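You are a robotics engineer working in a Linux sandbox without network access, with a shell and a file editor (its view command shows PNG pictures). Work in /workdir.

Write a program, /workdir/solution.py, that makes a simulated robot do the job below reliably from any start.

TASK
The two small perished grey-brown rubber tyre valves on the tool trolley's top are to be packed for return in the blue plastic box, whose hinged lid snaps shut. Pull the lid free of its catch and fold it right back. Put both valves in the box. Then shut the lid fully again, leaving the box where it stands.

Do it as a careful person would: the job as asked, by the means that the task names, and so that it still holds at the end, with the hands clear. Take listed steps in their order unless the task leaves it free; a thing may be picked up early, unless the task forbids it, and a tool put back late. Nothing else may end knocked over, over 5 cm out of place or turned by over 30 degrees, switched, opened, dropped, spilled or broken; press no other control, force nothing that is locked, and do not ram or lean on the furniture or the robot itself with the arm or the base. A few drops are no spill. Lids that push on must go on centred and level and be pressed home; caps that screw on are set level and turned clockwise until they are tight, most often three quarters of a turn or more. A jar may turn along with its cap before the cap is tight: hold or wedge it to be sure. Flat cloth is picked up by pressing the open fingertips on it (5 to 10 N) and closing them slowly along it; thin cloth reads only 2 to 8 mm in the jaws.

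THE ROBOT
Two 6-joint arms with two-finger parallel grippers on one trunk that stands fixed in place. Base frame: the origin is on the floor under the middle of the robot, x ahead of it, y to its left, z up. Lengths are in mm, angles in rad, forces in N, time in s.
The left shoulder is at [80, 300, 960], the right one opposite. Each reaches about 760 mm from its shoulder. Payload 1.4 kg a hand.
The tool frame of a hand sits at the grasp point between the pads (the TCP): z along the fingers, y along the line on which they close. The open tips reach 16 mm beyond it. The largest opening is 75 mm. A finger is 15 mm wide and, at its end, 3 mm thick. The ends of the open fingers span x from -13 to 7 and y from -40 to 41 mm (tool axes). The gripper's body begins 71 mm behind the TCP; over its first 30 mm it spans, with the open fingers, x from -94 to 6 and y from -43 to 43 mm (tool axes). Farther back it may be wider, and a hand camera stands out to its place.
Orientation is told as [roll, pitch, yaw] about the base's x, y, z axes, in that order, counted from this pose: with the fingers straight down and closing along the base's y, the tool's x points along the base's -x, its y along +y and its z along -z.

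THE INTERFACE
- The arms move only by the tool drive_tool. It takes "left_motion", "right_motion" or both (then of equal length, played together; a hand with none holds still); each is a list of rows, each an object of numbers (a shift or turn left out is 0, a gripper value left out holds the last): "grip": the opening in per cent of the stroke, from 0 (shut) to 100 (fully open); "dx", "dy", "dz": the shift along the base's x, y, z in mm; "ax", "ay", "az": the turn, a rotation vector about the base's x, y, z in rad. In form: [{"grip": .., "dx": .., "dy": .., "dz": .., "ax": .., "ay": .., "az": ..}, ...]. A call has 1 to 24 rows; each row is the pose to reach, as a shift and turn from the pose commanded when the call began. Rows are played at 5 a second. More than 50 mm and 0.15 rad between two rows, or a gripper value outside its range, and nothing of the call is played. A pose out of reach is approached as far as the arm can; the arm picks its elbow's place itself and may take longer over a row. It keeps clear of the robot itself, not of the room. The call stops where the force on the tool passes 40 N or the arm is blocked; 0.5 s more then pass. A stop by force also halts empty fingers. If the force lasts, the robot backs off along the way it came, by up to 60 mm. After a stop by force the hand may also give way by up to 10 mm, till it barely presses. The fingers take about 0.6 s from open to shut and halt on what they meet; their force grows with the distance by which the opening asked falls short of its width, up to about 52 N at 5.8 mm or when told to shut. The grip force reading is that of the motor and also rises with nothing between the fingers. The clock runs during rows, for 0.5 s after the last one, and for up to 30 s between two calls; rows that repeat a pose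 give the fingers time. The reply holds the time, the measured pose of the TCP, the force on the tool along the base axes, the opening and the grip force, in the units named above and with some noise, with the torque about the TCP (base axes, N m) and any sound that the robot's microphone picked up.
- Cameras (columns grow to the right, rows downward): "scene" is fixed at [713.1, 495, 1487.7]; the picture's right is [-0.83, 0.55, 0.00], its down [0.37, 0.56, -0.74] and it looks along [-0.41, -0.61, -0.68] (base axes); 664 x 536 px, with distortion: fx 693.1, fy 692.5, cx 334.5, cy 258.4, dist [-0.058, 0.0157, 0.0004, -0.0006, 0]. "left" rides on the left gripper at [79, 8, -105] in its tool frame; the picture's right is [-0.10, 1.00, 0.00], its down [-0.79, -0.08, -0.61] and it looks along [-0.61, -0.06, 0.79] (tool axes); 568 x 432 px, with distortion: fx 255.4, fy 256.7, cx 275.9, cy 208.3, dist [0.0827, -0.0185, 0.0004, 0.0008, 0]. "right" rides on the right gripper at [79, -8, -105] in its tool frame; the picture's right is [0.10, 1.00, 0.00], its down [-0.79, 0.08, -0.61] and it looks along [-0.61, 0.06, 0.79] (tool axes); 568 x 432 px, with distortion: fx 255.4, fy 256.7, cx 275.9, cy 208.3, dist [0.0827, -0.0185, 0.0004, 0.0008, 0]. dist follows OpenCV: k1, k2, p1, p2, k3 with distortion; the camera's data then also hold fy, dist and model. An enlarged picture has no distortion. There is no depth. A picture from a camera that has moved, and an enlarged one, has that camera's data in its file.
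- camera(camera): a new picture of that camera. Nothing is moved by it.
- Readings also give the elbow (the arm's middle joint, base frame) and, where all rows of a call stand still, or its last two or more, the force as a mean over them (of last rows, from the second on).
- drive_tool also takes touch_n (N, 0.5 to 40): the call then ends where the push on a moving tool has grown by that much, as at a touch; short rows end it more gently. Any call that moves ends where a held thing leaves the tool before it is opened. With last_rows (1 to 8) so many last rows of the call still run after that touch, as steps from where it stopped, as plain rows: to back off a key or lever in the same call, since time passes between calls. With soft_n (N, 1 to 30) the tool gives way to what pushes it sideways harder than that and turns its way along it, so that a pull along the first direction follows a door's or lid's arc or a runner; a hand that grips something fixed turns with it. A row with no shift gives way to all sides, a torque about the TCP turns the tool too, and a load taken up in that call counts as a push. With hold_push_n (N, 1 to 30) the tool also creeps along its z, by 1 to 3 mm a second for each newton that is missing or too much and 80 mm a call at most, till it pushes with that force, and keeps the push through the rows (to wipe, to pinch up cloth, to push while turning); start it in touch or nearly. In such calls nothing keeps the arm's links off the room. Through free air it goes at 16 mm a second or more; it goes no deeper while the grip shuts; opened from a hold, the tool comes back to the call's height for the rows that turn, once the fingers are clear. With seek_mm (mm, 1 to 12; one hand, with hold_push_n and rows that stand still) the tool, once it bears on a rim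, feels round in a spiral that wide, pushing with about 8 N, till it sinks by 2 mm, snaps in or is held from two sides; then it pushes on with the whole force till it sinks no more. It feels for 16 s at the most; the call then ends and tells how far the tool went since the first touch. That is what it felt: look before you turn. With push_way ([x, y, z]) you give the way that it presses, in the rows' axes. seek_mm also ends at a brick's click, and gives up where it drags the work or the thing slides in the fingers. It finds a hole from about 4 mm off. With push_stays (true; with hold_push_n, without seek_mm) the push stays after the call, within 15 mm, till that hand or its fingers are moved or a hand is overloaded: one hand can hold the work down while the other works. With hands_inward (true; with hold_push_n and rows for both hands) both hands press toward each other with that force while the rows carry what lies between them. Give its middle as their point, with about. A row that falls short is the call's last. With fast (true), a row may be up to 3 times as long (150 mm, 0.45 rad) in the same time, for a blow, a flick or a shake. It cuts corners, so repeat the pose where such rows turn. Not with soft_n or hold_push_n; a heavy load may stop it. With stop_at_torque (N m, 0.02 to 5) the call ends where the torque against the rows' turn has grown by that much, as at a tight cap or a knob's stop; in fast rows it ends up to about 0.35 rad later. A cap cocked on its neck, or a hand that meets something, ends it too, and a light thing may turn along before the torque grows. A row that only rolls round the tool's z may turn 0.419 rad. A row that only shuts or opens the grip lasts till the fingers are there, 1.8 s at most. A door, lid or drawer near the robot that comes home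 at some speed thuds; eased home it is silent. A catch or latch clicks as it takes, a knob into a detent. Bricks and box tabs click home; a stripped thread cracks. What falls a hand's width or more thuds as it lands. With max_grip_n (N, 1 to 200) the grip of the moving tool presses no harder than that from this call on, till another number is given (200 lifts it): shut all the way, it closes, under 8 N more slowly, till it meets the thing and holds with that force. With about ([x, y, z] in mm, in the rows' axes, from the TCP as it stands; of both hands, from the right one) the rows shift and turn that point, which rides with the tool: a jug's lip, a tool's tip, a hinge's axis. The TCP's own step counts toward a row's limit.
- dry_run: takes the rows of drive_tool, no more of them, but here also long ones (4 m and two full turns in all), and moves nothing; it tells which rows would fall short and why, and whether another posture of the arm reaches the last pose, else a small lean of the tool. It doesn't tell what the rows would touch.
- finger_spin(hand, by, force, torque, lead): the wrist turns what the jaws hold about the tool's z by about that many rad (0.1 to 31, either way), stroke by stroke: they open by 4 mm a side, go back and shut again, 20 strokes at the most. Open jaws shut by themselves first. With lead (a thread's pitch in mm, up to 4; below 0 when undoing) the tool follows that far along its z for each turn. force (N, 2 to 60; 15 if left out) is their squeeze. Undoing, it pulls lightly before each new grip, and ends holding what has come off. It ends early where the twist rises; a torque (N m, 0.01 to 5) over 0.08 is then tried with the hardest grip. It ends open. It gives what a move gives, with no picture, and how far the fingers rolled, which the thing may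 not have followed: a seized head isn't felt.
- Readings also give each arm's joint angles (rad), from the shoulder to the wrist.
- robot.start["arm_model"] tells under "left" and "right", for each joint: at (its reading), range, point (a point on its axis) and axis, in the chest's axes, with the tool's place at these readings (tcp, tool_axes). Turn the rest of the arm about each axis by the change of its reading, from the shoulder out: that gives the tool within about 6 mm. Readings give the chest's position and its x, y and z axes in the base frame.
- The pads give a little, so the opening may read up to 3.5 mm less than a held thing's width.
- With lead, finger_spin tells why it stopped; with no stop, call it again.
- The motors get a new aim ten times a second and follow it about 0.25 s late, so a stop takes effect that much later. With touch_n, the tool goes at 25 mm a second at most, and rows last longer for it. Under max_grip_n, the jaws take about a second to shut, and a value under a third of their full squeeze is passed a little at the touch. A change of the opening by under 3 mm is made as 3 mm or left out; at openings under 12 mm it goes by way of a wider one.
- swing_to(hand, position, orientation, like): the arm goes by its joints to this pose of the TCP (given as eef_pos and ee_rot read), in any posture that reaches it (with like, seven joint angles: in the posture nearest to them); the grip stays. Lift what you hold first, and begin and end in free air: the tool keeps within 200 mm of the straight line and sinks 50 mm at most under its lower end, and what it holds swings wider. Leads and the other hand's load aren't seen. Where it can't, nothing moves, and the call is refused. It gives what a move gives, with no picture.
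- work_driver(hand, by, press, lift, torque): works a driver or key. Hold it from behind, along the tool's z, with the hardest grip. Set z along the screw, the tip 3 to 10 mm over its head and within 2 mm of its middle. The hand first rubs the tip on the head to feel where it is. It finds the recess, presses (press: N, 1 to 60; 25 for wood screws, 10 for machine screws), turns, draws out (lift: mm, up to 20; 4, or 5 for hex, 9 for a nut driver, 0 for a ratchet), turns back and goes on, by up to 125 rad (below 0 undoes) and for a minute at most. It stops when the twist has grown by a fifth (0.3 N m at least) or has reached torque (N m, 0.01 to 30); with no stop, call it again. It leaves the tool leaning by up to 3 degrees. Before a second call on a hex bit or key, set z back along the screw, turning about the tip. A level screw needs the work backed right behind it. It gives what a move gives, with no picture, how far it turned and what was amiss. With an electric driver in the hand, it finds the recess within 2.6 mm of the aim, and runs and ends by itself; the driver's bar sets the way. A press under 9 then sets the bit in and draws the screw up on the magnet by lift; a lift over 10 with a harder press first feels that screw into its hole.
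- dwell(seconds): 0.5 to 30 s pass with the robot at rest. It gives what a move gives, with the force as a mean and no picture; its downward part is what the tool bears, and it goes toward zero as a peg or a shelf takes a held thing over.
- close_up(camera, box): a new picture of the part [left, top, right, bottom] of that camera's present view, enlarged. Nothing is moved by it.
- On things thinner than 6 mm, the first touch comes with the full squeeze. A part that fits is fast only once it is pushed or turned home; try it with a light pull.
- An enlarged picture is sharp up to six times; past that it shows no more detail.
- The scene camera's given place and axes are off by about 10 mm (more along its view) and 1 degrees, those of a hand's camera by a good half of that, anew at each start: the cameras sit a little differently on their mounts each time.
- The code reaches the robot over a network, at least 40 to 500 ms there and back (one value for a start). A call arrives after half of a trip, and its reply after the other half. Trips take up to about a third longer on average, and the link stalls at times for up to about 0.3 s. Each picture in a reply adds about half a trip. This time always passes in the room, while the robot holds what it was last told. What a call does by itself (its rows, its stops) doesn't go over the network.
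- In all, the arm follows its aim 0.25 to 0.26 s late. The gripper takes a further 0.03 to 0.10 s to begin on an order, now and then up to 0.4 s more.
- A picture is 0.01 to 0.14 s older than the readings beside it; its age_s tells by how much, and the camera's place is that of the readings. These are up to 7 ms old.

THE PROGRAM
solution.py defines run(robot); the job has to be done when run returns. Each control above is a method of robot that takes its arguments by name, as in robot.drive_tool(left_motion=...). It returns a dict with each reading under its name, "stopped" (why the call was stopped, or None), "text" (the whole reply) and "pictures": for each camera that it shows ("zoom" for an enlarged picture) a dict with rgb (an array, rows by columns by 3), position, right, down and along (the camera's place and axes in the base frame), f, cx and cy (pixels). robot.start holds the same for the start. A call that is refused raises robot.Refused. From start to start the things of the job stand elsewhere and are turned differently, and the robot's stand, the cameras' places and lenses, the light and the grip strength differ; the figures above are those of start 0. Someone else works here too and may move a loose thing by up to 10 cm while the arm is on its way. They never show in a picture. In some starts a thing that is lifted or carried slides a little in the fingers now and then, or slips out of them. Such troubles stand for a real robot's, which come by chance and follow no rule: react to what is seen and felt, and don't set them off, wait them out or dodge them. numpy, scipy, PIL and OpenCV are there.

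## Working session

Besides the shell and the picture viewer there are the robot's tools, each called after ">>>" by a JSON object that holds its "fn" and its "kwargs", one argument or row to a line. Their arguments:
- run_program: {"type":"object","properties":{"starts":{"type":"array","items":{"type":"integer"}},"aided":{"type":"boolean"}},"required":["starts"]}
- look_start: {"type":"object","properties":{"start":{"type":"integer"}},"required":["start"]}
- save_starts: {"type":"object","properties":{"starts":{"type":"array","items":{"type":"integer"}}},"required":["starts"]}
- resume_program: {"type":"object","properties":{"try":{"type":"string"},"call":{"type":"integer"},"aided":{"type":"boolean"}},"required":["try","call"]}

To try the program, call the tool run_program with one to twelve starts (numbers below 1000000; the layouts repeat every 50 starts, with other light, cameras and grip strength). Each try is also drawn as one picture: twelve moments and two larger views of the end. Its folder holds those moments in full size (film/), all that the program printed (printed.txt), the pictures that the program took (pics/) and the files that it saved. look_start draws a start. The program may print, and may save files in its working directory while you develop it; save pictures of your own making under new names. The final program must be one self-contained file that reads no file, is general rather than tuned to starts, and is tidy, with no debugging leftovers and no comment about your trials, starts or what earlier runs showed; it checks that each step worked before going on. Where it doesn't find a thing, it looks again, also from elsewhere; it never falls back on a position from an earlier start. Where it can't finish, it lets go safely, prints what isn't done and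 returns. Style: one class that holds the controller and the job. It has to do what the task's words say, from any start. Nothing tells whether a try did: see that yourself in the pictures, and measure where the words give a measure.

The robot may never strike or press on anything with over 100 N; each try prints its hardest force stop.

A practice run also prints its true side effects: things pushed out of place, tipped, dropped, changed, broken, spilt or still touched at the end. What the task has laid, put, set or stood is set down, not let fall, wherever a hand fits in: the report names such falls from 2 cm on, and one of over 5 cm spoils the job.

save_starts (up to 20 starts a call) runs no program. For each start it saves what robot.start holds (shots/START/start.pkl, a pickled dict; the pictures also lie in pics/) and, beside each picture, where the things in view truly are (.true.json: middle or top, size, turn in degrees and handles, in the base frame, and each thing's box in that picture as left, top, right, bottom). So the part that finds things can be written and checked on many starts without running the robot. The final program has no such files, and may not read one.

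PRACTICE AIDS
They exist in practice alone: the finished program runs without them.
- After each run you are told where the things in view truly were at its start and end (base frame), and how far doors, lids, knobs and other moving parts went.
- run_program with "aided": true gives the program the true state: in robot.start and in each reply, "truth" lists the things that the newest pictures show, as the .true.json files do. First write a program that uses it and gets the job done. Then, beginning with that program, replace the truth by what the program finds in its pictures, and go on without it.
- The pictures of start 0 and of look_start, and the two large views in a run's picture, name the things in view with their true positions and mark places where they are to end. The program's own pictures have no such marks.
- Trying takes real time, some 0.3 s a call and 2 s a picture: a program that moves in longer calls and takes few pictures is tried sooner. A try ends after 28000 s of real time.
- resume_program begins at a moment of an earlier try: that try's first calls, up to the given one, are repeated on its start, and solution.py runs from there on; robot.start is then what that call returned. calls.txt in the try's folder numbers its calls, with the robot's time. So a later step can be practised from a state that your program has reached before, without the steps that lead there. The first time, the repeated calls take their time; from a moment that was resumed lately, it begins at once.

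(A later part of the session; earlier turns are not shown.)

```bash
cd /workdir; cat src/20_sight.py
```

```text
    # ------------------------------------------------------------------ pictures

    def picture(self, hand):
        place, foot = self.reading(hand)[:3, 3], np.arange(6, 9) + ARM[hand].start
        self.spread[foot, foot] += (STRAY * norm(place - self.seen_from[hand])) ** 2
        self.seen_from[hand] = place
        return self.view_from(hand, self.robot.camera(camera=hand)['pictures'][hand])

    def view_from(self, hand, shot):
        axes = Rotation.from_matrix(np.c_[shot['right'], shot['down'], shot['along']]).as_matrix()
        lens = np.array([[shot['f'], 0, shot['cx']], [0, shot.get('fy', shot['f']), shot['cy']], [0, 0, 1]])
        view = dict(hand=hand, rgb=shot['rgb'], K=lens, dist=np.array(shot.get('dist', np.zeros(5)), float),
                    joints=self.joints(hand), mount=inv(self.reading(hand)) @ pose(axes, shot['position']))
        own = hand_parts(self.gap(hand))[:2] + [block((-94, 9), (-60, 60), (-90, -56))]
        parts = [apply(self.tool(hand), part) for part in own]
        for part in hand_parts(self.gap(OTHER[hand])):
            part = apply(self.tool(OTHER[hand]), part)
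            if apply(inv(self.eye(view)), part)[:, 2].min() > 20:
                parts.append(part)
        view['hidden'] = ndimage.distance_transform_edt(~self.cover(view, parts)) < 0.05 * shot['f']
        return view

    def eye(self, view, state=None):
        state = self.state if state is None else state
        hand = view['hand']
        return self.chain(hand, view['joints'], state)[0] @ nudge(state[ARM[hand]][9:]) @ view['mount']

    @staticmethod
    def through_lens(view, local):
        plane = local[..., :2] / np.maximum(local[..., 2:], 5)
        k1, k2, _, _, k3 = view['dist']
        square = np.minimum((plane ** 2).sum(-1, keepdims=True), 2.0)
        plane = plane * (1 + k1 * square + k2 * square ** 2 + k3 * square ** 3)
        return plane * np.diag(view['K'])[:2] + view['K'][:2, 2]

    def project(self, view, points):
        return self.through_lens(view, apply(inv(self.eye(view)), np.reshape(points, (-1, 3))))

    def seat_camera(self, views):
        """Finds how a camera sits on its mount from the edges of the open fingers in its pictures."""
        view, best = views[0], np.zeros(3)
        edges = np.linspace(FINGER_EDGES[:, 0], FINGER_EDGES[:, 1], 12, axis=1)
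        edges = apply(inv(view['mount']), np.vstack([edges, edges * [1, -1, 1]]))
        for blur, step, count in ((2.0, 1.6, 9), (1.0, 0.3, 6)):
            shifts = best + step * block(*[range(-count, count + 1)] * 3) * (1, 1, 2)
            pixels = self.through_lens(view, edges + shifts[:, None, None])
            along = pixels[:, :, -1:] - pixels[:, :, :1]
            across = along[..., ::-1] * [1, -1] * blur / norm(along, axis=-1, keepdims=True)
            sides = [(pixels + sign * across).reshape(len(shifts), -1, 2).astype(np.float32) for sign in (1, -1)]
            contrast = 0
            for shot in views:
                colour = cv2.GaussianBlur(np.log(shot['rgb'].astype(np.float32) + 20), (0, 0), blur)
                one, other = (cv2.remap(colour, side, None, cv2.INTER_LINEAR) for side in sides)
                contrast += np.sqrt(norm(one - other, axis=2)).sum(1)
            best = shifts[contrast.argmax()]
        self.state[ARM[view['hand']]][9:12] = -view['mount'][:3, :3] @ best

    @staticmethod
    def unproject(view, pixels):
        return cv2.undistortPoints(np.asarray(pixels, float).reshape(-1, 1, 2), view['K'], view['dist'])[:, 0]

    def on_plane(self, view, pixels, height):
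        """Where the rays of pixels meet a level plane at a height over the mat."""
        plane, eye = self.unproject(view, pixels), self.eye(view)
        rays = np.c_[plane, np.ones(len(plane))] @ eye[:3, :3].T
        return eye[:3, 3] + rays * (MAT + height - eye[2, 3]) / np.minimum(rays[:, 2:], -0.02)

    def cover(self, view, parts):
        """The pixels that convex parts cover."""
        mask = np.zeros(view['rgb'].shape[:2], np.uint8)
        for part in parts:
            cv2.fillConvexPoly(mask, cv2.convexHull(self.project(view, part).clip(-9e3, 9e3).astype(np.int32)), 1)
        return mask > 0

    def sample(self, view, points, image):
        """An image's values at the pixels of points, NaN where these are not in view."""
        u, v = self.project(view, points).T
        seen = ndimage.map_coordinates(view['hidden'], [v, u], order=0, cval=True) == 0
        values = ndimage.map_coordinates(image.astype(np.float32), [v, u], order=1)
        return np.where(seen, values, np.nan).reshape(np.shape(points)[:-1])

    @staticmethod
    def blue(view, expected=True):
        """The pixels that have the blue found where the box is expected, those that may be a sheen
        on it, and how blue each pixel is."""
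        red, green, blue = cv2.GaussianBlur(view['rgb'].astype(np.float32), (0, 0), 0.7).transpose(2, 0, 1)
        depth = (blue - red) / (blue + 1)
        bluish = (blue - red > 18) & (green > 0.3 * blue) & (green < 0.9 * blue)
        sure = bluish & (depth > 0.42) & expected
        if sure.sum() < 50:
            return sure, sure, blue
        mask = bluish & (depth > max(0.77 * np.median(depth[sure]), 0.36))
        mask |= (blue > min(1.12 * np.percentile(blue[sure], 70), 250)) & (blue - red > 25)
        sheen = (blue > 0.85 * np.median(blue[sure])) & (blue - red > 10)
        return ndimage.binary_opening(mask, np.ones((3, 3))), sheen, blue - 0.7 * red

    def box_edge(self, view, expected):
        """The blue patches that lie mostly on the expected pixels, and the points of their outline."""
        mask, sheen, strength = self.blue(view, expected)
        labels, _ = ndimage.label(mask & (ndimage.distance_transform_edt(~expected) < 45))
        sizes = np.bincount(labels.ravel())
        mask = ((np.bincount(labels.ravel(), expected.ravel()) > 0.3 * sizes) & (sizes > 30))[labels] & (labels > 0)
        mask |= sheen & hull_of(mask)
        mask = ndimage.binary_fill_holes(cv2.morphologyEx(mask.astype(np.uint8), cv2.MORPH_CLOSE, np.ones((5, 5))))
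        clear = ndimage.binary_erosion(~view['hidden'], iterations=3)
        points, across = [np.zeros((0, 2))], np.arange(-3, 3.01, 0.25)
        for contour in cv2.findContours(mask.astype(np.uint8), cv2.RETR_EXTERNAL, cv2.CHAIN_APPROX_NONE)[0]:
            pixels = contour[:, 0]
            smooth = ndimage.gaussian_filter1d(pixels.astype(float), 1.5, axis=0, mode='wrap')
            normals = (np.roll(smooth, -1, 0) - np.roll(smooth, 1, 0))[:, ::-1] * [1, -1]
            normals /= norm(normals, axis=1)[:, None] + 1e-9
            probes = smooth[:, None] + normals[:, None] * across[:, None]
            profile = ndimage.map_coordinates(strength, [probes[..., 1], probes[..., 0]], order=1, mode='nearest')
            weights = abs(np.gradient(profile, axis=1)) ** 3 + 1e-9
            exact = smooth + normals * (weights @ across / weights.sum(1))[:, None]
            points.append(exact[clear[pixels[:, 1], pixels[:, 0]]][::2])
        return mask, np.vstack(points)

    @staticmethod
    def match(edge, parts, box_to_camera):
        """For each outline point, the nearest place on the model's outline and the normal there."""
        best = np.full(len(edge), np.inf)
        places, normals = np.zeros((len(edge), 3)), np.zeros((len(edge), 2))
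        for part in parts:
            local = apply(box_to_camera, part)
            depth = np.maximum(local[:, 2], 5)
            plane = local[:, :2] / depth[:, None]
            a = cv2.convexHull(plane.astype(np.float32), returnPoints=False).ravel()
            b = np.roll(a, -1)
            sides = plane[b] - plane[a]
            outward = sides[:, ::-1] * [1, -1] / (norm(sides, axis=1)[:, None] + 1e-12)
            beyond = edge @ outward.T - (plane[a] * outward).sum(1)
            k, distance = beyond.argmax(1), beyond.max(1)
            t = (((edge - plane[a[k]]) * sides[k]).sum(1) / ((sides[k] ** 2).sum(1) + 1e-12)).clip(0, 1)
            t = t * depth[a[k]] / (t * depth[a[k]] + (1 - t) * depth[b[k]])
            nearer = distance < best
            best[nearer], normals[nearer] = distance[nearer], outward[k[nearer]]
            places[nearer] = (part[a[k]] + t[:, None] * (part[b[k]] - part[a[k]]))[nearer]
        return places, normals

    def fit(self, view, edge, model, spread, lid=0.0):
        """Finds the parameters with which model(parameters), the box's pose in the camera's frame,
        explains the outline points. spread is their covariance beforehand; returns them, their
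        covariance after this view and each point's miss in pixels."""
        edge, parts, focal = self.unproject(view, edge), box_parts(lid), view['K'][0, 0]
        x, prior = np.zeros(len(spread)), inv(spread)
        for scale in np.r_[np.geomspace(20, 0.6, 18), [0.6] * 8]:
            places, normals = self.match(edge, parts, model(x))

            def misses(parameters):
                local = apply(model(parameters), places)
                return ((edge - local[:, :2] / np.maximum(local[:, 2:], 5)) * normals).sum(1) * focal

            miss = misses(x)
            J = np.array([misses(x + step) - miss for step in 1e-4 * np.eye(len(x))]).T / 1e-4
            weights = 1 / (1 + (miss / scale) ** 2) / (3 * scale) ** 2
            information = J.T @ (J * weights[:, None]) + prior
            x = x - np.linalg.solve(information, J.T @ (weights * miss) + prior @ x)
        return x, inv(information), miss

    def explain(self, view, lid=0.0, learn=True):
        """Fits the box to a view from about where it is believed to be. Returns how well it fits,
        from 0 to 1; a good fit corrects the box's spot and the arms' errors."""
        def relative(state):
            return inv(self.eye(view, state)) @ flat(state[BOX])

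        spread, view['close'] = self.spread, 0.0
        mask, edge = self.box_edge(view, self.box_pixels(view, flat(self.state[BOX]), lid))
        if len(edge) < 40:
            return 0.0
        before = relative(self.state)
        slopes = np.array([nudge_of(relative(self.state + step) @ inv(before))
                           for step in 0.01 * np.eye(len(self.state))]).T / 0.01
        doubt = slopes @ spread @ slopes.T + np.diag(VIEW_DOUBT ** 2)
        step, doubt_left, miss = self.fit(view, edge, lambda x: nudge(x) @ before, doubt, lid)
        seen = nudge(step) @ before
        drawn, shown = self.box_pixels(view, self.eye(view) @ seen, lid), ~view['hidden']
        overlap = (drawn & mask & shown).sum() / max(((drawn | mask) & shown).sum(), 1)
        quality = overlap * (0.7 + 0.3 * (abs(miss) < 1.2).mean()) * (step @ inv(doubt) @ step < 60)
        if learn and quality > GOOD_FIT:
            gain = spread @ slopes.T @ inv(doubt)
            state = self.state + gain @ step
            explained = (slopes @ gain @ step)
            self.state = state + gain @ (nudge_of(nudge(explained) @ before @ inv(relative(state))))
            self.spread = spread - gain @ (doubt - doubt_left) @ gain.T
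        view['close'] = (abs(miss) < 0.7).mean()
        view['box'], view['edge'], view['miss'], view['chi'] = self.eye(view) @ seen, edge, miss, step @ inv(doubt) @ step
        return quality

    def box_pixels(self, view, box, lid=0.0):
        return self.cover(view, [apply(box, part) for part in box_parts(lid)])
```

```bash
cd /workdir; cat src/30_survey.py src/40_carry.py
```

```text
    # ------------------------------------------------------------------ the trolley's top

    def box(self):
        return flat(self.state[BOX])

    def against_mat(self, view):
        """Each pixel's colour, in logarithms, relative to the mat around the box, and the pixels
        where the box or a hand is in the way."""
        colour = np.log(cv2.GaussianBlur(view['rgb'].astype(np.float32), (0, 0), 1.0) + 12)
        blocked = view['hidden'] | (ndimage.distance_transform_edt(~self.box_pixels(view, self.box(), self.lid)) < 7)
        ring = apply(self.box(), np.vstack([outline(-width, 0, 12) for width in (15, 30, 45, 60)]))
        ring = ring[self.sample(view, ring, blocked) == 0]
        if len(ring) < 10:
            return colour, np.ones_like(blocked)
        u, v = self.project(view, ring).round().astype(int).T
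        return colour - np.median(colour[v, u], axis=0), blocked

    def chart(self):
        """Maps the distances to flat things, the rim among them, and to bulky ones."""
        cells = np.dstack([GRID, np.full(GRID.shape[:2], MAT)])
        seen = coloured = uneven = 0
        for view in self.views:
            colour, blocked = self.against_mat(view)
            light = colour.mean(2)
            odd = (light > 0.55) | (norm(colour - light[..., None], axis=2) > 0.14)
            rough = odd | (light < -0.65) | (np.hypot(*np.gradient(light)) > 0.05)
            weight = (self.sample(view, cells, blocked) == 0) / norm(cells - self.eye(view)[:3, 3], axis=2) ** 4
            seen += weight
            coloured += weight * (self.sample(view, cells, ndimage.binary_closing(odd, iterations=2)) > 0.5)
            uneven += weight * (self.sample(view, cells, rough) > 0.5)
        beside = beside_box(apply(inv(self.box()), cells))
        labels, _ = ndimage.label((uneven >= 0.5 * seen) & (beside > 4) & ((seen > 0) | (beside > 70)))
        labels, _ = ndimage.label(ndimage.binary_opening((np.bincount(labels.ravel()) < 10)[labels] | (labels == 0), iterations=2))
        free = labels == labels.flat[beside.argmin()]
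        inside = ndimage.binary_dilation(hull_of(ndimage.binary_opening(free, iterations=5)), iterations=7)
        cores = ndimage.distance_transform_edt((coloured > 0.65 * seen) & inside) * CELL > 21
        self.off_low = ndimage.distance_transform_edt(free) * CELL
        self.off_tall = ndimage.distance_transform_edt(~cores) * CELL - 23 if cores.any() else np.full(free.shape, 1e3)

    @staticmethod
    def on_map(layer, points):
        cells = (points[..., :2] - GRID[0, 0]) / CELL
        return ndimage.map_coordinates(layer, np.moveaxis(cells, -1, 0), order=1, mode='nearest')

    def clearance(self, T, gap=0.0, fingers=True, box=True):
        """The least distance of a hand from the mat and the things on it."""
        points = apply(T, np.vstack([fill(part) for part in hand_parts(gap)[0 if fingers else 2:]]))
        height = points[:, 2] - MAT
        distances = [height, np.maximum(self.on_map(self.off_low, points), height - LOW),
                     np.maximum(self.on_map(self.off_tall, points), height - TALL)]
        if box and self.lid is not None:
            base = apply(inv(self.box()), points)
            cover, wall = apply(inv(swing_of(self.lid)), base), beside_box(base)
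            distances += [np.maximum(abs(wall) if self.lid > 90 else wall, height - 44),
                          np.maximum(beside_box(cover), abs(cover[:, 2] - 60) - 16)]
        return np.min(distances)

    def travel(self, targets, gaps=None):
        """Moves by the joints, with the arm raised on the way as far as the things require."""
        plans = {}
        for hand, T in targets.items():
            start, (end, _) = self.joints(hand), self.solve(hand, T, self.state, margin=0.03)
            gap, routes = max(self.gap(hand), (gaps or {}).get(hand, 0)), []
            for lift in (0, 0.12, 0.25, 0.4):
                up = np.array([0, -lift, 0, 0, 0, 0])
                corners = [start, start + up, end + up, end] if lift else [start, end]
                route = np.vstack([self.joint_line(hand, a, b) for a, b in zip(corners, corners[1:])])
                room = [self.clearance(self.chain(hand, joints, self.state)[0], gap) for joints in (start, *route)]
                routes.append((min(min(room) - min(room[0], room[-1], 40) + 3, 0), -lift, route))
                if routes[-1][0] == 0:
                    break
            plans[hand] = [(joints, np.zeros(6)) for joints in max(routes, key=lambda r: r[:2])[2]]
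        return self.follow(plans, gaps, rest=1)

    def park(self, *hands):
        places = {LEFT: ((300, 380, 1010), 15), RIGHT: ((260, -270, 1020), 10)}
        return self.travel({hand: pointing(*places[hand], 8) for hand in hands})

    # ------------------------------------------------------------------ finding the box

    def wake(self):
        """Lifts the hands clear of the trolley and finds how their cameras sit."""
        views = {hand: [self.view_from(hand, self.now['pictures'][hand])] for hand in self.arm}
        for roll in (0, 55):
            targets = {hand: pointing((320, side * 300, 1000), 0, 8, side * roll) for hand, side in ((LEFT, 1), (RIGHT, -1))}
            self.follow({hand: self.plan(hand, self.line(self.tool(hand), T)) for hand, T in targets.items()},
                        {LEFT: 75, RIGHT: 75}, rest=1)
            for hand in self.arm:
                views[hand].append(self.picture(hand))
        for hand in self.arm:
            self.seat_camera(views[hand])

    def look(self, hand, target, distance=340.0, roll=0.0, tilt=0):
        """Takes a picture of a place from as steeply above as the arm allows."""
        bearing = heading(np.subtract(target, self.arm[hand]['points'][0]))
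        point = np.array([79, 0, -105]) + distance * np.array([-0.34, 0, 0.94])
        for tilt in range(tilt, 76, 4):
            T = pointing(target, bearing, tilt, roll, point)
            if self.clearance(T) > (45 if self.lid is not None else 130) and self.reaches(hand, T, 0.08):
                self.travel({hand: T}, {hand: 0})
                break
        return self.picture(hand)

    def blue_patches(self, view):
        """Middle and heading of each blue patch that could be the box or a part of it."""
        size = np.array(view['hidden'].shape)
        places = self.on_plane(view, np.argwhere(np.ones(size))[:, ::-1], 60).reshape(*size, 3)[..., :2]
        in_reach = (abs(places - (540, 50)) < (260, 420)).all(2) & ~view['hidden']
        labels, _ = ndimage.label(ndimage.binary_opening(self.blue(view, in_reach)[0] & in_reach, np.ones((7, 7))))
        sizes, patches = np.bincount(labels.ravel()), []
        for label in np.argsort(-sizes[1:])[:3] + 1:
            middle, sides, angle = cv2.minAreaRect(places[labels == label].astype(np.float32))
            if 45 < min(sides) and max(sides) < 400:
                patches.append(np.array([*middle, angle + 90 * (sides[0] > sides[1])]))
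        return patches

    def suppose(self, spot, doubt):
        """Takes the box to be at a spot, whatever was known of it before."""
        self.state[BOX] = spot
        self.spread[BOX], self.spread[:, BOX] = 0, 0
        self.spread[BOX, BOX] = np.diag(np.square(doubt))

    def recognise(self, view, lid=0.0, headings=None):
        """Tries the box on each blue patch of a view; keeps the best fit if it is a good one."""
        kept, trials = (self.state.copy(), self.spread.copy()), []
        for patch in self.blue_patches(view):
            for facing in headings or (patch[2], patch[2] + 90):
                self.state, self.spread = kept[0].copy(), kept[1].copy()
                self.suppose((*patch[:2], facing), (50, 50, 20))
                trials.append((self.explain(view, lid), self.state, self.spread))
        quality, *best = max(trials, key=lambda trial: trial[0], default=(0,))
        self.state, self.spread = best if quality > GOOD_FIT else kept
        return quality > GOOD_FIT

    def search_box(self):
        for hand, place in ((LEFT, (480, 170)), (LEFT, (480, 20)), (LEFT, (620, 230)), (RIGHT, (420, -100))):
            self.park(OTHER[hand])
            view = self.look(hand, (*place, MAT + 40), 400)
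            if self.recognise(view):
                return view
            for patch in self.blue_patches(view):
                view = self.look(hand, (*patch[:2], MAT + 40), 380)
                if self.recognise(view):
                    return view
        raise Failed('the blue box was not found')

    def face_front(self):
        """Fits all views with either long side as the front and keeps the better; returns its lead."""
        kept, trials = (self.state, self.spread), []
        for flip in (0, 180):
            self.state, self.spread = kept[0].copy(), kept[1].copy()
            self.suppose(kept[0][BOX] + (0, 0, flip), (15, 15, 6))
            for view in self.views:
                self.explain(view)
            trials.append((sum(view['close'] for view in self.views), self.state, self.spread))
        trials.sort(key=lambda trial: trial[0])
        _, self.state, self.spread = trials[1]
        return trials[1][0] - trials[0][0]

    def survey(self):
        """Finds the box, which way it faces and what else is on the trolley, and calibrates the arms on it."""
        self.lid, self.views = None, []
        self.views.append(self.search_box())
        self.lid, middle = 0.0, apply(self.box(), (0, 0, 40))
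        self.park(RIGHT)
        self.views += [self.look(LEFT, middle, 340, roll) for roll in (-95, -45, 20, 80)]
        for roll, tilt in ((45, 28), (-45, 28), (-95, 28), (95, 28), (None, None)):
            before = self.state, self.spread
            if self.face_front() > 0.3 or roll is None:
                break
            self.state, self.spread = before
            self.views.append(self.look(LEFT, middle, 300, roll, tilt))
        self.views += [self.look(LEFT, (480, -130, MAT), 450, roll) for roll in (0, -60)]
        self.chart()
        self.park(LEFT)
        for roll in (-70, 0, 50):
            self.views.append(self.look(RIGHT, middle, 340, roll))
            self.explain(self.views[-1])
        self.chart()

    def glance(self, *hands):
        """Takes pictures from where the hands are; tells whether the box is seen about where it should be."""
        return any([self.explain(self.picture(hand), self.lid) > GOOD_FIT for hand in hands])

    def lid_seen(self, view, angles):
        """Takes the lid to be at the one of some angles that fits a view best; tells whether any fits."""
        fits = [(self.explain(view, angle, learn=False) > GOOD_FIT) * (1 + view['close']) for angle in angles]
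        if max(fits):
            self.lid = angles[np.argmax(fits)]
            self.explain(view, self.lid)
        return max(fits) > 0

    def jostled(self, doubt):
        """Allows for the box to have been pushed by about a distance."""
        self.spread[BOX, BOX] += np.diag([doubt, doubt, doubt / 3]) ** 2

    def locate(self, angles=None):
        """Finds the box again after it may have moved, and at which of some angles its lid is."""
        angles = angles or (self.lid,)
        self.lid = WIDE_OPEN if WIDE_OPEN in angles else self.lid
        for hand, roll in ((LEFT, 0), (LEFT, -70), (RIGHT, 0), (LEFT, 60)):
            self.park(OTHER[hand])
            view = self.look(hand, apply(self.box(), (0, 0, 40)), 380, roll)
            if self.lid_seen(view, angles) or (
                    any(self.recognise(view, angle, [self.state[BOX][2]]) for angle in angles) and self.lid_seen(view, angles)):
                return view
        raise Failed('the box is no longer to be seen')

    def note_home(self):
        """Keeps what is known as it is before the box is first touched."""
        self.outset = self.outset or (self.state.copy(), self.spread.copy())

    def home(self):
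        """Where the box stood at the outset. What is believed of the arms has drifted since then;
        a view that is read with both beliefs tells by how much."""
        view = self.locate()
        kept = self.state, self.spread
        self.state, self.spread = (part.copy() for part in self.outset)
        self.suppose(kept[0][BOX], (30, 30, 8))
        self.explain(view, self.lid)
        drift = kept[0][BOX] - self.state[BOX]
        self.state, self.spread = kept
        return self.outset[0][BOX] + drift

    # ------------------------------------------------------------------ sliding the box

    def least_tilt(self, hand, place):
        """How far the fingers have to point outward for their tips to reach a place."""
        foot = self.arm[hand]['points'][0]
        key = int(norm(place[:2] - foot[:2]) // 10 + 1) * 10, int(place[2] // 20 + 1) * 20
        if key not in self.tilts:
            at = (foot[0] + key[0], foot[1], key[1])
            self.tilts[key] = next((tilt for tilt in range(-24, 90, 3) if all(
                self.reaches(hand, pointing(at, 0, tilt, roll)) for roll in (0, 90))), 120)
        return self.tilts[key]

    def within_reach(self, hand, T, point=TIP):
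        """The pose, tipped outward about a point of the fingers as far as the arm needs it."""
        place = apply(T, point)
        outward = turn('z', heading(place - self.arm[hand]['points'][0]))
        direction = outward[:3, :3].T @ T[:3, 2]
        lack = self.least_tilt(hand, place) + 4 - np.degrees(np.arctan2(direction[0], -direction[2]))
        return shift(*place) @ outward @ turn('y', -max(lack, 0)) @ inv(outward) @ shift(*-place) @ T

    def prong(self, hand, spot, hold, away=0.0, up=0.0):
        """Pose of a hand whose shut fingers touch a wall of the box, and the wall's normal. A hold
        names the left hand's wall by its heading, and how far off their middles the walls are touched."""
        side, along = hold
        sign, frame = 1 if hand == LEFT else -1, flat(spot) @ turn('z', side)
        depth, length = (107, 32) if side % 180 else (73, 62)
        place, normal = apply(frame, (sign * (depth + away), along * length, 48 + up)), sign * frame[:3, 0]
        T = self.within_reach(hand, pointing(place, heading(normal) + 180, 20, sign * 90))
        slope = np.radians(20) + np.arcsin(T[:3, 2] @ normal)
        return shift(*normal * 20 * np.tan(max(slope, 0))) @ T, normal

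    def can_squeeze(self, spot, hold):
        for hand in self.arm:
            (T, normal), hover = self.prong(hand, spot, hold), self.prong(hand, spot, hold, 22, 45)[0]
            if T[:3, 2] @ normal > 0.25 or self.clearance(T, box=False) < 10:
                return False
            if not (self.reaches(hand, T, 0.04) and self.reaches(hand, hover, 0.02)):
                return False
        return True

    @staticmethod
    def way(start, end):
        steps = int(np.ceil(max(norm(end[:2] - start[:2]) / 14, abs(end[2] - start[2]) / 6)))
        return list(np.linspace(start, end, steps + 1)[1:])

    def stroke(self, route):
        """The hold by which the box can be slid farthest along a route, and that part of the route."""
        options = []
        for hold in itertools.product((0, 90, 180, 270), (0, 1)):
            usable = list(itertools.takewhile(lambda spot: self.can_squeeze(spot, hold), route))
            askew = abs(wrap(route[len(usable) // 2][2] + hold[0] - 85))
            options.append((len(usable) * (1 - 0.4 * hold[1]), -askew, hold, usable))
        return max(options, key=lambda option: option[:2])[2:]

    def slide(self, hold, route):
        """Takes the box between the fingertips of both hands and slides it along a route."""
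        def stage(hand, spot, force=0.0, away=0.0, up=0.0):
            T, normal = self.prong(hand, spot, hold, away, up)
            return T, -force * normal

        self.travel({hand: stage(hand, route[0], 0, 22, 60)[0] for hand in self.arm}, {LEFT: 0, RIGHT: 0})
        if not self.glance(LEFT, RIGHT):
            self.locate()
            self.travel({hand: stage(hand, route[0], 0, 22, 60)[0] for hand in self.arm})
        if not near(self.state[BOX], route[0], 14):
            return
        self.note_home()
        beyond = route[-1] + np.clip(route[-1] - route[max(len(route) - 4, 0)], -TRAIL, TRAIL)
        rows = {hand: [stage(hand, route[0], 0, *at) for at in ((22, 30), (22, 0), (14, 0), (7, 0))]
                + [stage(hand, route[0], force) for force in (0, 1.5, 3, SQUEEZE)]
                + [stage(hand, spot, SQUEEZE) for spot in route + [beyond] * 3]
                + [stage(hand, (route[-1] + beyond) / 2, force) for force in (3, 1.5, 0)]
                + [stage(hand, route[-1], 0, *at) for at in ((10, 0), (22, 0), (22, 30), (22, 60))] for hand in self.arm}
        self.press(rows)
        self.suppose(route[-1], (12, 12, 8))
        if not self.glance(LEFT, RIGHT):
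            self.locate()

    def bring(self, goal, pivot, arrived):
        """Slides the box toward a spot until arrived says so, turning it where pivot has room for that."""
        for _ in range(9):
            spot = self.state[BOX].copy()
            left_to_turn = wrap(goal[2] - spot[2])
            if arrived(spot):
                return True
            corners = [spot, np.r_[goal[:2], spot[2] + left_to_turn]]
            if abs(left_to_turn) > 15:
                corners[1:1] = np.r_[pivot, spot[2]], np.r_[pivot, spot[2] + left_to_turn]
            route = [spot] + [step for a, b in zip(corners, corners[1:]) for step in self.way(a, b)]
            hold, usable = self.stroke(route)
            if len(usable) < 2:
                break
            self.slide(hold, usable)
        return arrived(self.state[BOX])
```

```bash
cd /workdir; cat src/50_lid.py; cat dev.py; cat solution.py | tail -60
```

```text
    # ------------------------------------------------------------------ the lid

    def peg(self, spot, x=-70.0, z=-4.0):
        """Pose of the left hand that stands on the mat behind the box as a stop for it."""
        T = self.within_reach(LEFT, pointing(apply(flat(spot), (x, 0, z)), spot[2], 18, 180, PEG_TIP), PEG_TIP)
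        return shift(z=abs(T[2, 1]) * (PEG_GAP / 2 + 3)) @ T

    def pry(self, spot, x, z, tilt, gap=0.0):
        """Pose of the right hand that points at the box's front with one finger over the other,
        by the tip of the lower one."""
        return pointing(apply(flat(spot), (x, 0, z)), spot[2] + 180, tilt, -90, TIP - (0, gap / 2, 0))

    def under_lid(self, spot, angle, gap=0.0):
        """Pose of the right hand on whose lower finger the lid rests at an angle."""
        depth = 43 + 26 * np.tan(np.radians(np.clip(angle, 8, 52) - 8))
        return pointing(apply(flat(spot) @ swing_of(angle), (42, 0, depth)), spot[2] + np.interp(angle, (25, 75), (180, 160)),
                        np.interp(angle, (5, 15), (79, 84)), -90, TIP - (0, gap / 2, 0))

    def behind_lid(self, spot, angle):
        """Pose of the left hand whose shut fingers touch the lid's outside at an angle."""
        place = apply(flat(spot) @ swing_of(angle), (30, 0, 75))
        return self.within_reach(LEFT, pointing(place, spot[2], 38, 90))

    def can_work(self, spot, spare=0):
        """Whether both hands can get at a box that stands at this spot, if asked with room to spare."""
        tips, margin = apply(flat(spot), [(-77, -25, 0), (-77, 25, 0), (-90, 0, 0)]), 0.04 + 0.08 * spare
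        poses = [(LEFT, self.peg(spot)), (LEFT, self.behind_lid(spot, 115)), (RIGHT, self.under_lid(spot, 76, FORK_GAP)),
                 (RIGHT, self.pry(spot, 110 + 15 * spare, 38, 70)), (RIGHT, self.pry(spot, 40, PRY_HEIGHT, 88))]
        return (abs(wrap(spot[2] + 112)) < 19 and self.on_map(self.off_low, tips).min() > 12 + 10 * spare
                and abs(poses[0][1][2, 1]) < 0.4 - margin
                and all(self.clearance(T, fingers=False, box=False) > -4 and self.reaches(hand, T, margin) for hand, T in poses))

    def work_spot(self):
        """The nearest spot at which the box has room to be turned and the hands can open it."""
        now, places = self.state[BOX], GRID[::2, ::2].reshape(-1, 2)
        room = self.on_map(self.off_low, places)
        costs = norm(places - now[:2], axis=1) + 8 * np.maximum(128 - room, 0)
        for index in np.argsort(np.where(room > 80, costs, np.inf))[:min(400, (room > 80).sum())]:
            for facing in (-108, -116, -124):
                if self.can_work(np.r_[places[index], facing], spare=1):
                    return np.r_[places[index], facing]
        raise Failed('there is no room to open the box')

    def present_box(self):
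        """Turns the box's tab toward the right hand, unless it is within reach as it stands."""
        if not self.can_work(self.state[BOX]):
            goal = self.work_spot()
            if not self.bring(goal, goal[:2], lambda spot: near(spot, goal, 10) or self.can_work(spot)):
                raise Failed('the box could not be turned within reach of the hands')

    def stand_peg(self):
        """Puts the left fingertips on the mat behind the box and the right ones before its front."""
        for _ in range(3):
            spot = self.state[BOX].copy()
            self.travel({LEFT: self.peg(spot, -96, 56), RIGHT: self.pry(spot, 120, 65, 60)}, {LEFT: PEG_GAP, RIGHT: 0})
            if not self.glance(LEFT, RIGHT):
                self.locate()
            elif near(self.state[BOX], spot, 14):
                break
        else:
            raise Failed('the hands could not be placed at the box')
        self.note_home()
        spot = self.state[BOX].copy()
        if not self.move(LEFT, self.peg(spot, -75.5, 10), stride=20, within=2):
            raise Failed('the left hand was stopped behind the box')
        self.press({LEFT: [(self.peg(spot, -68.5, -6), -force * UP) for force in np.linspace(0, PEG_LOAD, 6)]})
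        self.jostled(3)
        return self.tool(LEFT)

    def lift_peg(self, peg):
        spot = self.state[BOX].copy()
        x = apply(inv(flat(spot)) @ self.tool(LEFT), PEG_TIP)[0]
        way = (4, 10), (12, 36), (22, 66), (32, 100), (42, 135), (52, 170), (62, 205), (70, 235)
        self.press({LEFT: [(peg, -force * UP) for force in (12, 0)]
                    + [(self.peg(spot, x - back, up), np.zeros(3)) for back, up in way]})

    def seam(self, view):
        """The width of the dark gap between box and lid in a view of the box's front."""
        heights, places = np.arange(28, 66, 0.25), np.r_[-74:-40:4, 42:76:4]
        points = apply(self.box(), block((69.4,), places, heights)).reshape(len(places), -1, 3)
        lines = self.sample(view, points, view['rgb'][..., 2])
        lines = lines[np.isfinite(lines).all(1)]
        if len(lines) < 3:
            raise Failed("the lid's seam could not be seen")
        walls = np.minimum(np.median(lines[:, :40], axis=1), np.median(lines[:, -32:], axis=1))
        return 0.25 * np.median((lines < 0.65 * walls[:, None]).sum(1))

    def face_seam(self):
        """Looks at the box's front from close by and tells whether the lid is off its catch."""
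        self.move(RIGHT, self.pry(self.state[BOX], 95, 45, 72), stride=20)
        view = self.picture(RIGHT)
        self.lid = AJAR if self.seam(view) > 4.5 else 0.0
        self.explain(view, self.lid)
        return self.lid == AJAR

    def tips(self, spot, gap=0.0):
        """Where the right fingertips are in the box frame: their middle or, given their gap, the lower one."""
        return apply(inv(flat(spot)) @ self.tool(RIGHT), TIP - (0, gap / 2, 0))

    def lean(self, spot, peg, steps, gap=0.0):
        """Pushes the box against the peg with the right fingertips, in steps of
        (retreat, height, tilt, force). The push aims at the hinge, where the peg bears."""
        front, (x, _, height) = flat(spot)[:3, 0], self.tips(spot)
        rows = {LEFT: [], RIGHT: []}
        for back, z, tilt, force in steps:
            slope = (min(height - gap / 3, z) - 41) / 143
            rows[RIGHT].append((self.pry(spot, x + back, z, tilt), -force * (front + slope * UP)))
            rows[LEFT].append((peg, (2 + 0.45 * force) * front - PEG_LOAD * UP))
        return self.press(rows, {RIGHT: gap}, rest=2) and self.tips(spot)[0] > 15

    def spring_catch(self, peg, push):
        """The box is too light to stay down when its tab is pulled. So it is pressed against the peg,
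        a little tipped, for the lower finger to hold its wall while the upper one lifts the tab."""
        spot = self.state[BOX].copy()
        self.move(RIGHT, self.pry(spot, 90, 37, 70), self.pry(spot, 78, 37, 70), stride=8, gap=0, within=1.5)
        way = (73, 37), (69, 37), (65, 38), (62, 40), (59, 43), (56, 46)
        done = self.press({RIGHT: [(self.pry(spot, x, z, 71), np.zeros(3)) for x, z in way]})
        for step in (0, 44, 74, 3), (-2, 52, 78, 6), (-3, 66, 84, 7):
            done = done and self.lean(spot, peg, [step])
        z, lack = PRY_HEIGHT + 10, 0.0
        for wanted in (6, 7, 18, push - 2, push):
            aim, force = z, min(wanted + lack, push + 5)
            done = done and self.lean(spot, peg, [(0, aim, 90, force)])
            z += 0.5 * (PRY_HEIGHT - self.tips(spot)[2])
            lack = np.clip(lack + 0.7 * (wanted - norm(self.now['right_wrist_force'])), 0, 6)
        done = done and self.lean(spot, peg, [(0, aim - 6, 90, force)], PRY_GAP)
        down = (1, 70, 87, 22), (2, 63, 84, 14), (4, 56, 81, 8), (6, 50, 78, 5), (8, 45, 75, 3), (10, 41, 72, 2), (12, 39, 70, 0)
        done = done and self.lean(spot, peg, down, PRY_GAP)
        x, _, z = self.tips(spot)
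        self.move(RIGHT, self.pry(spot, max(x, 60) + 16, max(z - 3, 39), 70), stride=8)
        self.state[BOX][:2] += flat(spot)[:2, 0] * np.clip(x - 64, -25, 0)
        self.jostled(6)

    def slip_under(self):
        """Slides the lower right finger into the gap under the lid; tells whether it got in."""
        spot = self.state[BOX].copy()
        for height in (49, 46, 52, 43, 55):
            self.move(RIGHT, self.pry(spot, 86, height, 80, FORK_GAP), stride=10, gap=FORK_GAP)
            self.move(RIGHT, self.pry(spot, 77, height, 80, FORK_GAP), stride=4, within=1.2)
            way = (73, 0), (69, 0), (65, 0), (61, -1), (56, -1), (51, 0), (46, 2), (42, 5)
            self.press({RIGHT: [(self.pry(spot, x, height + up, 80, FORK_GAP), np.zeros(3)) for x, up in way]})
            if self.tips(spot, FORK_GAP)[0] < 52:
                return True
        self.move(RIGHT, self.pry(spot, 100, 55, 76, FORK_GAP), stride=10)
        return False

    def raise_lid(self):
        """Frees the lid of its catch and folds it back."""
        peg = self.stand_peg()
        for push in (30, 33):
            if not self.face_seam():
                self.spring_catch(peg, push)
        if (self.lid == AJAR or self.face_seam()) and self.slip_under():
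            self.lift_peg(peg)
            spot = self.state[BOX].copy()
            self.move(RIGHT, *[self.under_lid(spot, angle, FORK_GAP) for angle in np.arange(10, 90, 4.3)])
            self.move(RIGHT, self.under_lid(spot, 60, FORK_GAP), self.pry(spot, 60, 160, 80, FORK_GAP))
        else:
            self.lift_peg(peg)
        self.jostled(12)

    def tip_lid_back(self):
        """Pushes a lid that stands about upright over to its stop."""
        spot = self.state[BOX].copy()
        poses = [self.within_reach(LEFT, pointing(apply(flat(spot), (x, 0, z)), spot[2] + 180, 0, -90))
                 for x, z in ((40, 230), (40, 145), (-85, 160), (-20, 230))]
        self.travel({LEFT: poses[0]}, {LEFT: 0})
        self.move(LEFT, *poses[1:], stride=14)
        self.jostled(8)

    def open_lid(self):
        for _ in range(3):
            if self.lid < 50:
                self.present_box()
                self.raise_lid()
                self.locate(LID_RESTS)
            if 50 < self.lid < WIDE_OPEN:
                self.tip_lid_back()
                self.locate(LID_RESTS)
            if self.lid == WIDE_OPEN:
                return
        raise Failed('the lid could not be opened')

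    def lower_lid(self):
        """Tips the lid forward with the left hand and lets it down on the right hand's fingers."""
        spot = self.state[BOX].copy()
        self.travel({LEFT: shift(z=70) @ self.behind_lid(spot, 118), RIGHT: self.pry(spot, 80, 150, 80)}, {LEFT: 0, RIGHT: 0})
        self.move(RIGHT, self.under_lid(spot, 52))
        self.move(LEFT, *[self.behind_lid(spot, angle) for angle in (118, 111, 104, 97, 90, 84, 78, 73, 68, 64, 60, 57)],
                  shift(z=30) @ self.behind_lid(spot, 75), shift(z=90) @ self.behind_lid(spot, 75), stride=20)
        self.move(RIGHT, *[self.under_lid(spot, angle) for angle in (44, 36, 28, 20, 14, 9, 6)], self.pry(spot, 60, 53, 78),
                  self.pry(spot, 80, 52, 78), self.pry(spot, 110, 60, 72), stride=12)
        self.jostled(8)

    def thumb(self, height):
        """Pose of the left hand whose shut fingers point down at the lid, near its front."""
        place = apply(self.box(), (46, 0, height))
        return self.within_reach(LEFT, pointing(place, heading(place - self.arm[LEFT]['points'][0]), 0))

    def press_lid(self):
        """Presses the lid down ever harder until its catch is heard; tells whether it was."""
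        self.travel({LEFT: self.thumb(125)}, {LEFT: 0})
        self.move(LEFT, self.thumb(82), stride=12)
        for force in (8, 16, 24, 30, 35):
            pressed = self.press({LEFT: [(self.thumb(72), -share * force * UP) for share in (0.8, 1)]})
            clicked = 'click' in self.now['text']
            if clicked or not pressed:
                break
        self.press({LEFT: [(self.thumb(height), -lighter * UP) for height, lighter in ((72, 4), (85, 0), (105, 0), (135, 0))]})
        self.jostled(4)
        return clicked

"""development wrapper: logs calls, saves pictures and truth"""
import pickle, numpy as np, cv2, traceback
from job import *
np.set_printoptions(precision=1,suppress=True,linewidth=200)
class Spy:
    def __init__(s,robot): s._r=robot; s.start=robot.start; s.Refused=robot.Refused; s.n=0; s.truth=robot.start.get('truth'); s.last=dict(robot.start); s.tag=''; s.log=[]
    def __getattr__(s,name):
        def call(**kw):
            r=getattr(s._r,name)(**kw); s.n+=1
            if name!='dry_run': s.last.update(r)
            if r.get('truth'): s.truth=r['truth']
            if name in('camera','close_up'):
                P=r['pictures']; P=P.get('zoom') or P[kw['camera']]
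                nm='p%03d_%s%s'%(s.n,kw['camera'][0],s.tag)
                Q=dict(P); Q['rgb']=cv2.imencode('.png',P['rgb'][...,::-1])[1].tobytes()
                pickle.dump((Q,{k:v for k,v in s.last.items() if k not in('pictures','text')},kw),open(nm+'.pkl','wb'))
            else:
                if name=='drive_tool': pickle.dump((s.n,kw,{k:v for k,v in r.items() if k not in('pictures','truth')}),open('drives.pkl','ab'))
                extra=[l[:150] for l in r['text'].split('\n') if l and not l.startswith(('left_','right_','left joints','right joints','chest','clock','stops so far'))]
                if extra or r['stopped']: print('   !! call',s.n,extra or r['stopped'])
            return r
        return call
def load(f):
    P,now,kw=pickle.load(open(f,'rb')); P['rgb']=cv2.imdecode(np.frombuffer(P['rgb'],np.uint8),1)[...,::-1].copy(); return P,now,kw
def things(truth,name): return [t for t in truth or [] if t['name']==name and 'centre' in t]
def true_spot(truth):
    b=things(truth,'lunch box')
    return np.array([*b[0]['centre'][:2],wrap(b[0]['yaw']-90)]) if b else None
def state(truth):
    b=things(truth,'lunch box'); l=things(truth,'lunch box lid')
    return 'BOX %s tilt %s LID %s'%(true_spot(truth),[t['tilt'] for t in b],[t['now'] for t in l])
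def dump(s,name,**kw):
    d={k:v for k,v in s.__dict__.items() if k not in('robot','now','views','arm') and not callable(v)}; d.update(kw); pickle.dump(d,open(name,'wb'))
def chart_image(s):
    im=np.dstack([np.clip(s.off_low*2,0,255)*(s.off_low>0)+40*(s.off_low>0)]*3).clip(0,255).astype(np.uint8); im[s.off_tall<=0]=(0,0,255)
    im=cv2.resize(im,None,fx=2,fy=2,interpolation=cv2.INTER_NEAREST)
    px=lambda p:np.round(((np.array(p)[...,:2]-GRID[0,0])/CELL+.5)*2).astype(np.int32)[...,::-1]
    cv2.polylines(im,[px(apply(s.box(),outline(0,0)))],True,(255,100,0)); cv2.circle(im,px(apply(s.box(),(75,0,0))).tolist(),3,(255,100,0))
    return im,px
import sys,contextlib
def logged(f):
    def run(robot):
        out=sys.stdout
        with open('log.txt','w') as log, contextlib.redirect_stdout(log):
            try: f(Spy(robot))
            except Exception as e:
                traceback.print_exc(limit=-3,file=log,chain=False); tb=traceback.extract_tb(e.__traceback__)[-1]; print('EXC',repr(e)[:200],tb.name,tb.lineno,file=out)
    return run
def note(*a):
    print(*a); print(*a,file=sys.__stdout__)
def trace(s,r,*names):
    """logs entry and exit of methods with the true state"""
    import functools
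    for nm in names:
        def wrapf(f,nm=nm):
            def g(*a,**k):
                out=f(*a,**k); ts=true_spot(r.truth); e=None if ts is None else s.state[BOX]-ts
                if e is not None: e[2]=wrap(e[2])
                ar=[np.round(x,1).tolist() if isinstance(x,(np.ndarray,float)) and np.size(x)<4 else x if isinstance(x,(int,str,tuple)) else '.' for x in a]
                print('[%d t%d] %s%s -> %s | est err %s sd %s | %s'%(r.n,s.now['clock'],nm,ar,out if isinstance(out,(bool,int,float,np.bool_)) or (isinstance(out,np.ndarray) and out.size<4) else '',e,np.sqrt(np.diag(s.spread)[BOX]),state(r.truth))); return out
            return g
        setattr(s,nm,wrapf(getattr(s,nm)))
def hands(s,spot):
    B=inv(flat(spot)); R=B@s.tool(RIGHT); L=B@s.tool(LEFT); n=s.now
    return 'R tip %s th %.0f gap %.1f F %s | L tip %s F %s'%(apply(R,TIP),np.degrees(np.arccos(-R[2,2])),s.gap(RIGHT),B[:3,:3]@n['right_wrist_force'],apply(L,PEG_TIP),B[:3,:3]@n['left_wrist_force'])
def restore(s,name):
    d=pickle.load(open(name,'rb')); s.__dict__.update(d); s.state=s.state[:33]; s.spread=s.spread[:33,:33]; return d
def maker(r):
    if 'arm_model' not in r.start: r.start=dict(r.start,arm_model=pickle.load(open('/workdir/shots/0/start.pkl','rb'))['arm_model'])
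    return ValvePacker(r)
lid=lambda r:(things(r.truth,'lunch box lid') or [dict(now=-99)])[0]['now']
def watch(s,r,*names):
    """logs both hands after each of these methods"""
    for nm in names:
        def wrapf(f,nm=nm):
            def g(*a,**k):
                out=f(*a,**k); print(r.n,nm,np.round(a[2][-1]).tolist() if nm=='lean' else '',out if isinstance(out,bool) else '',hands(s,s.state[BOX]),state(r.truth)); return out
            return g
        setattr(s,nm,wrapf(getattr(s,nm)))
import sys; sys.path.insert(0,'/workdir')
from dev import *
@logged
def run(r):
    s=maker(r); trace(s,r,'survey','slide','locate','work_spot','present_box','stand_peg','raise_lid','tip_lid_back','lower_lid','press_lid')
    watch(s,r,'lean','tuck','follow_tab','lift_peg')
    s.wake(); s.survey(); dump(s,'s0.pkl',call=r.n); s.open_lid(); dump(s,'s4.pkl',call=r.n); note('open',r.n,state(r.truth))
    s.park(LEFT); r.tag='V'
    for roll,tilt in((0,0),(-60,0),(60,0)): s.look(RIGHT,(520,-120,MAT),330,roll,tilt)
    r.tag=''
    s.lower_lid(); s.glance(RIGHT); s.lid=AJAR; s.park(RIGHT); s.locate(LID_RESTS); c=s.press_lid(); s.locate(LID_RESTS); note('click',c,s.lid,state(r.truth))
    s.bring(s.state[HOME].copy(),s.work_spot()[:2],12); s.park(LEFT,RIGHT)
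```

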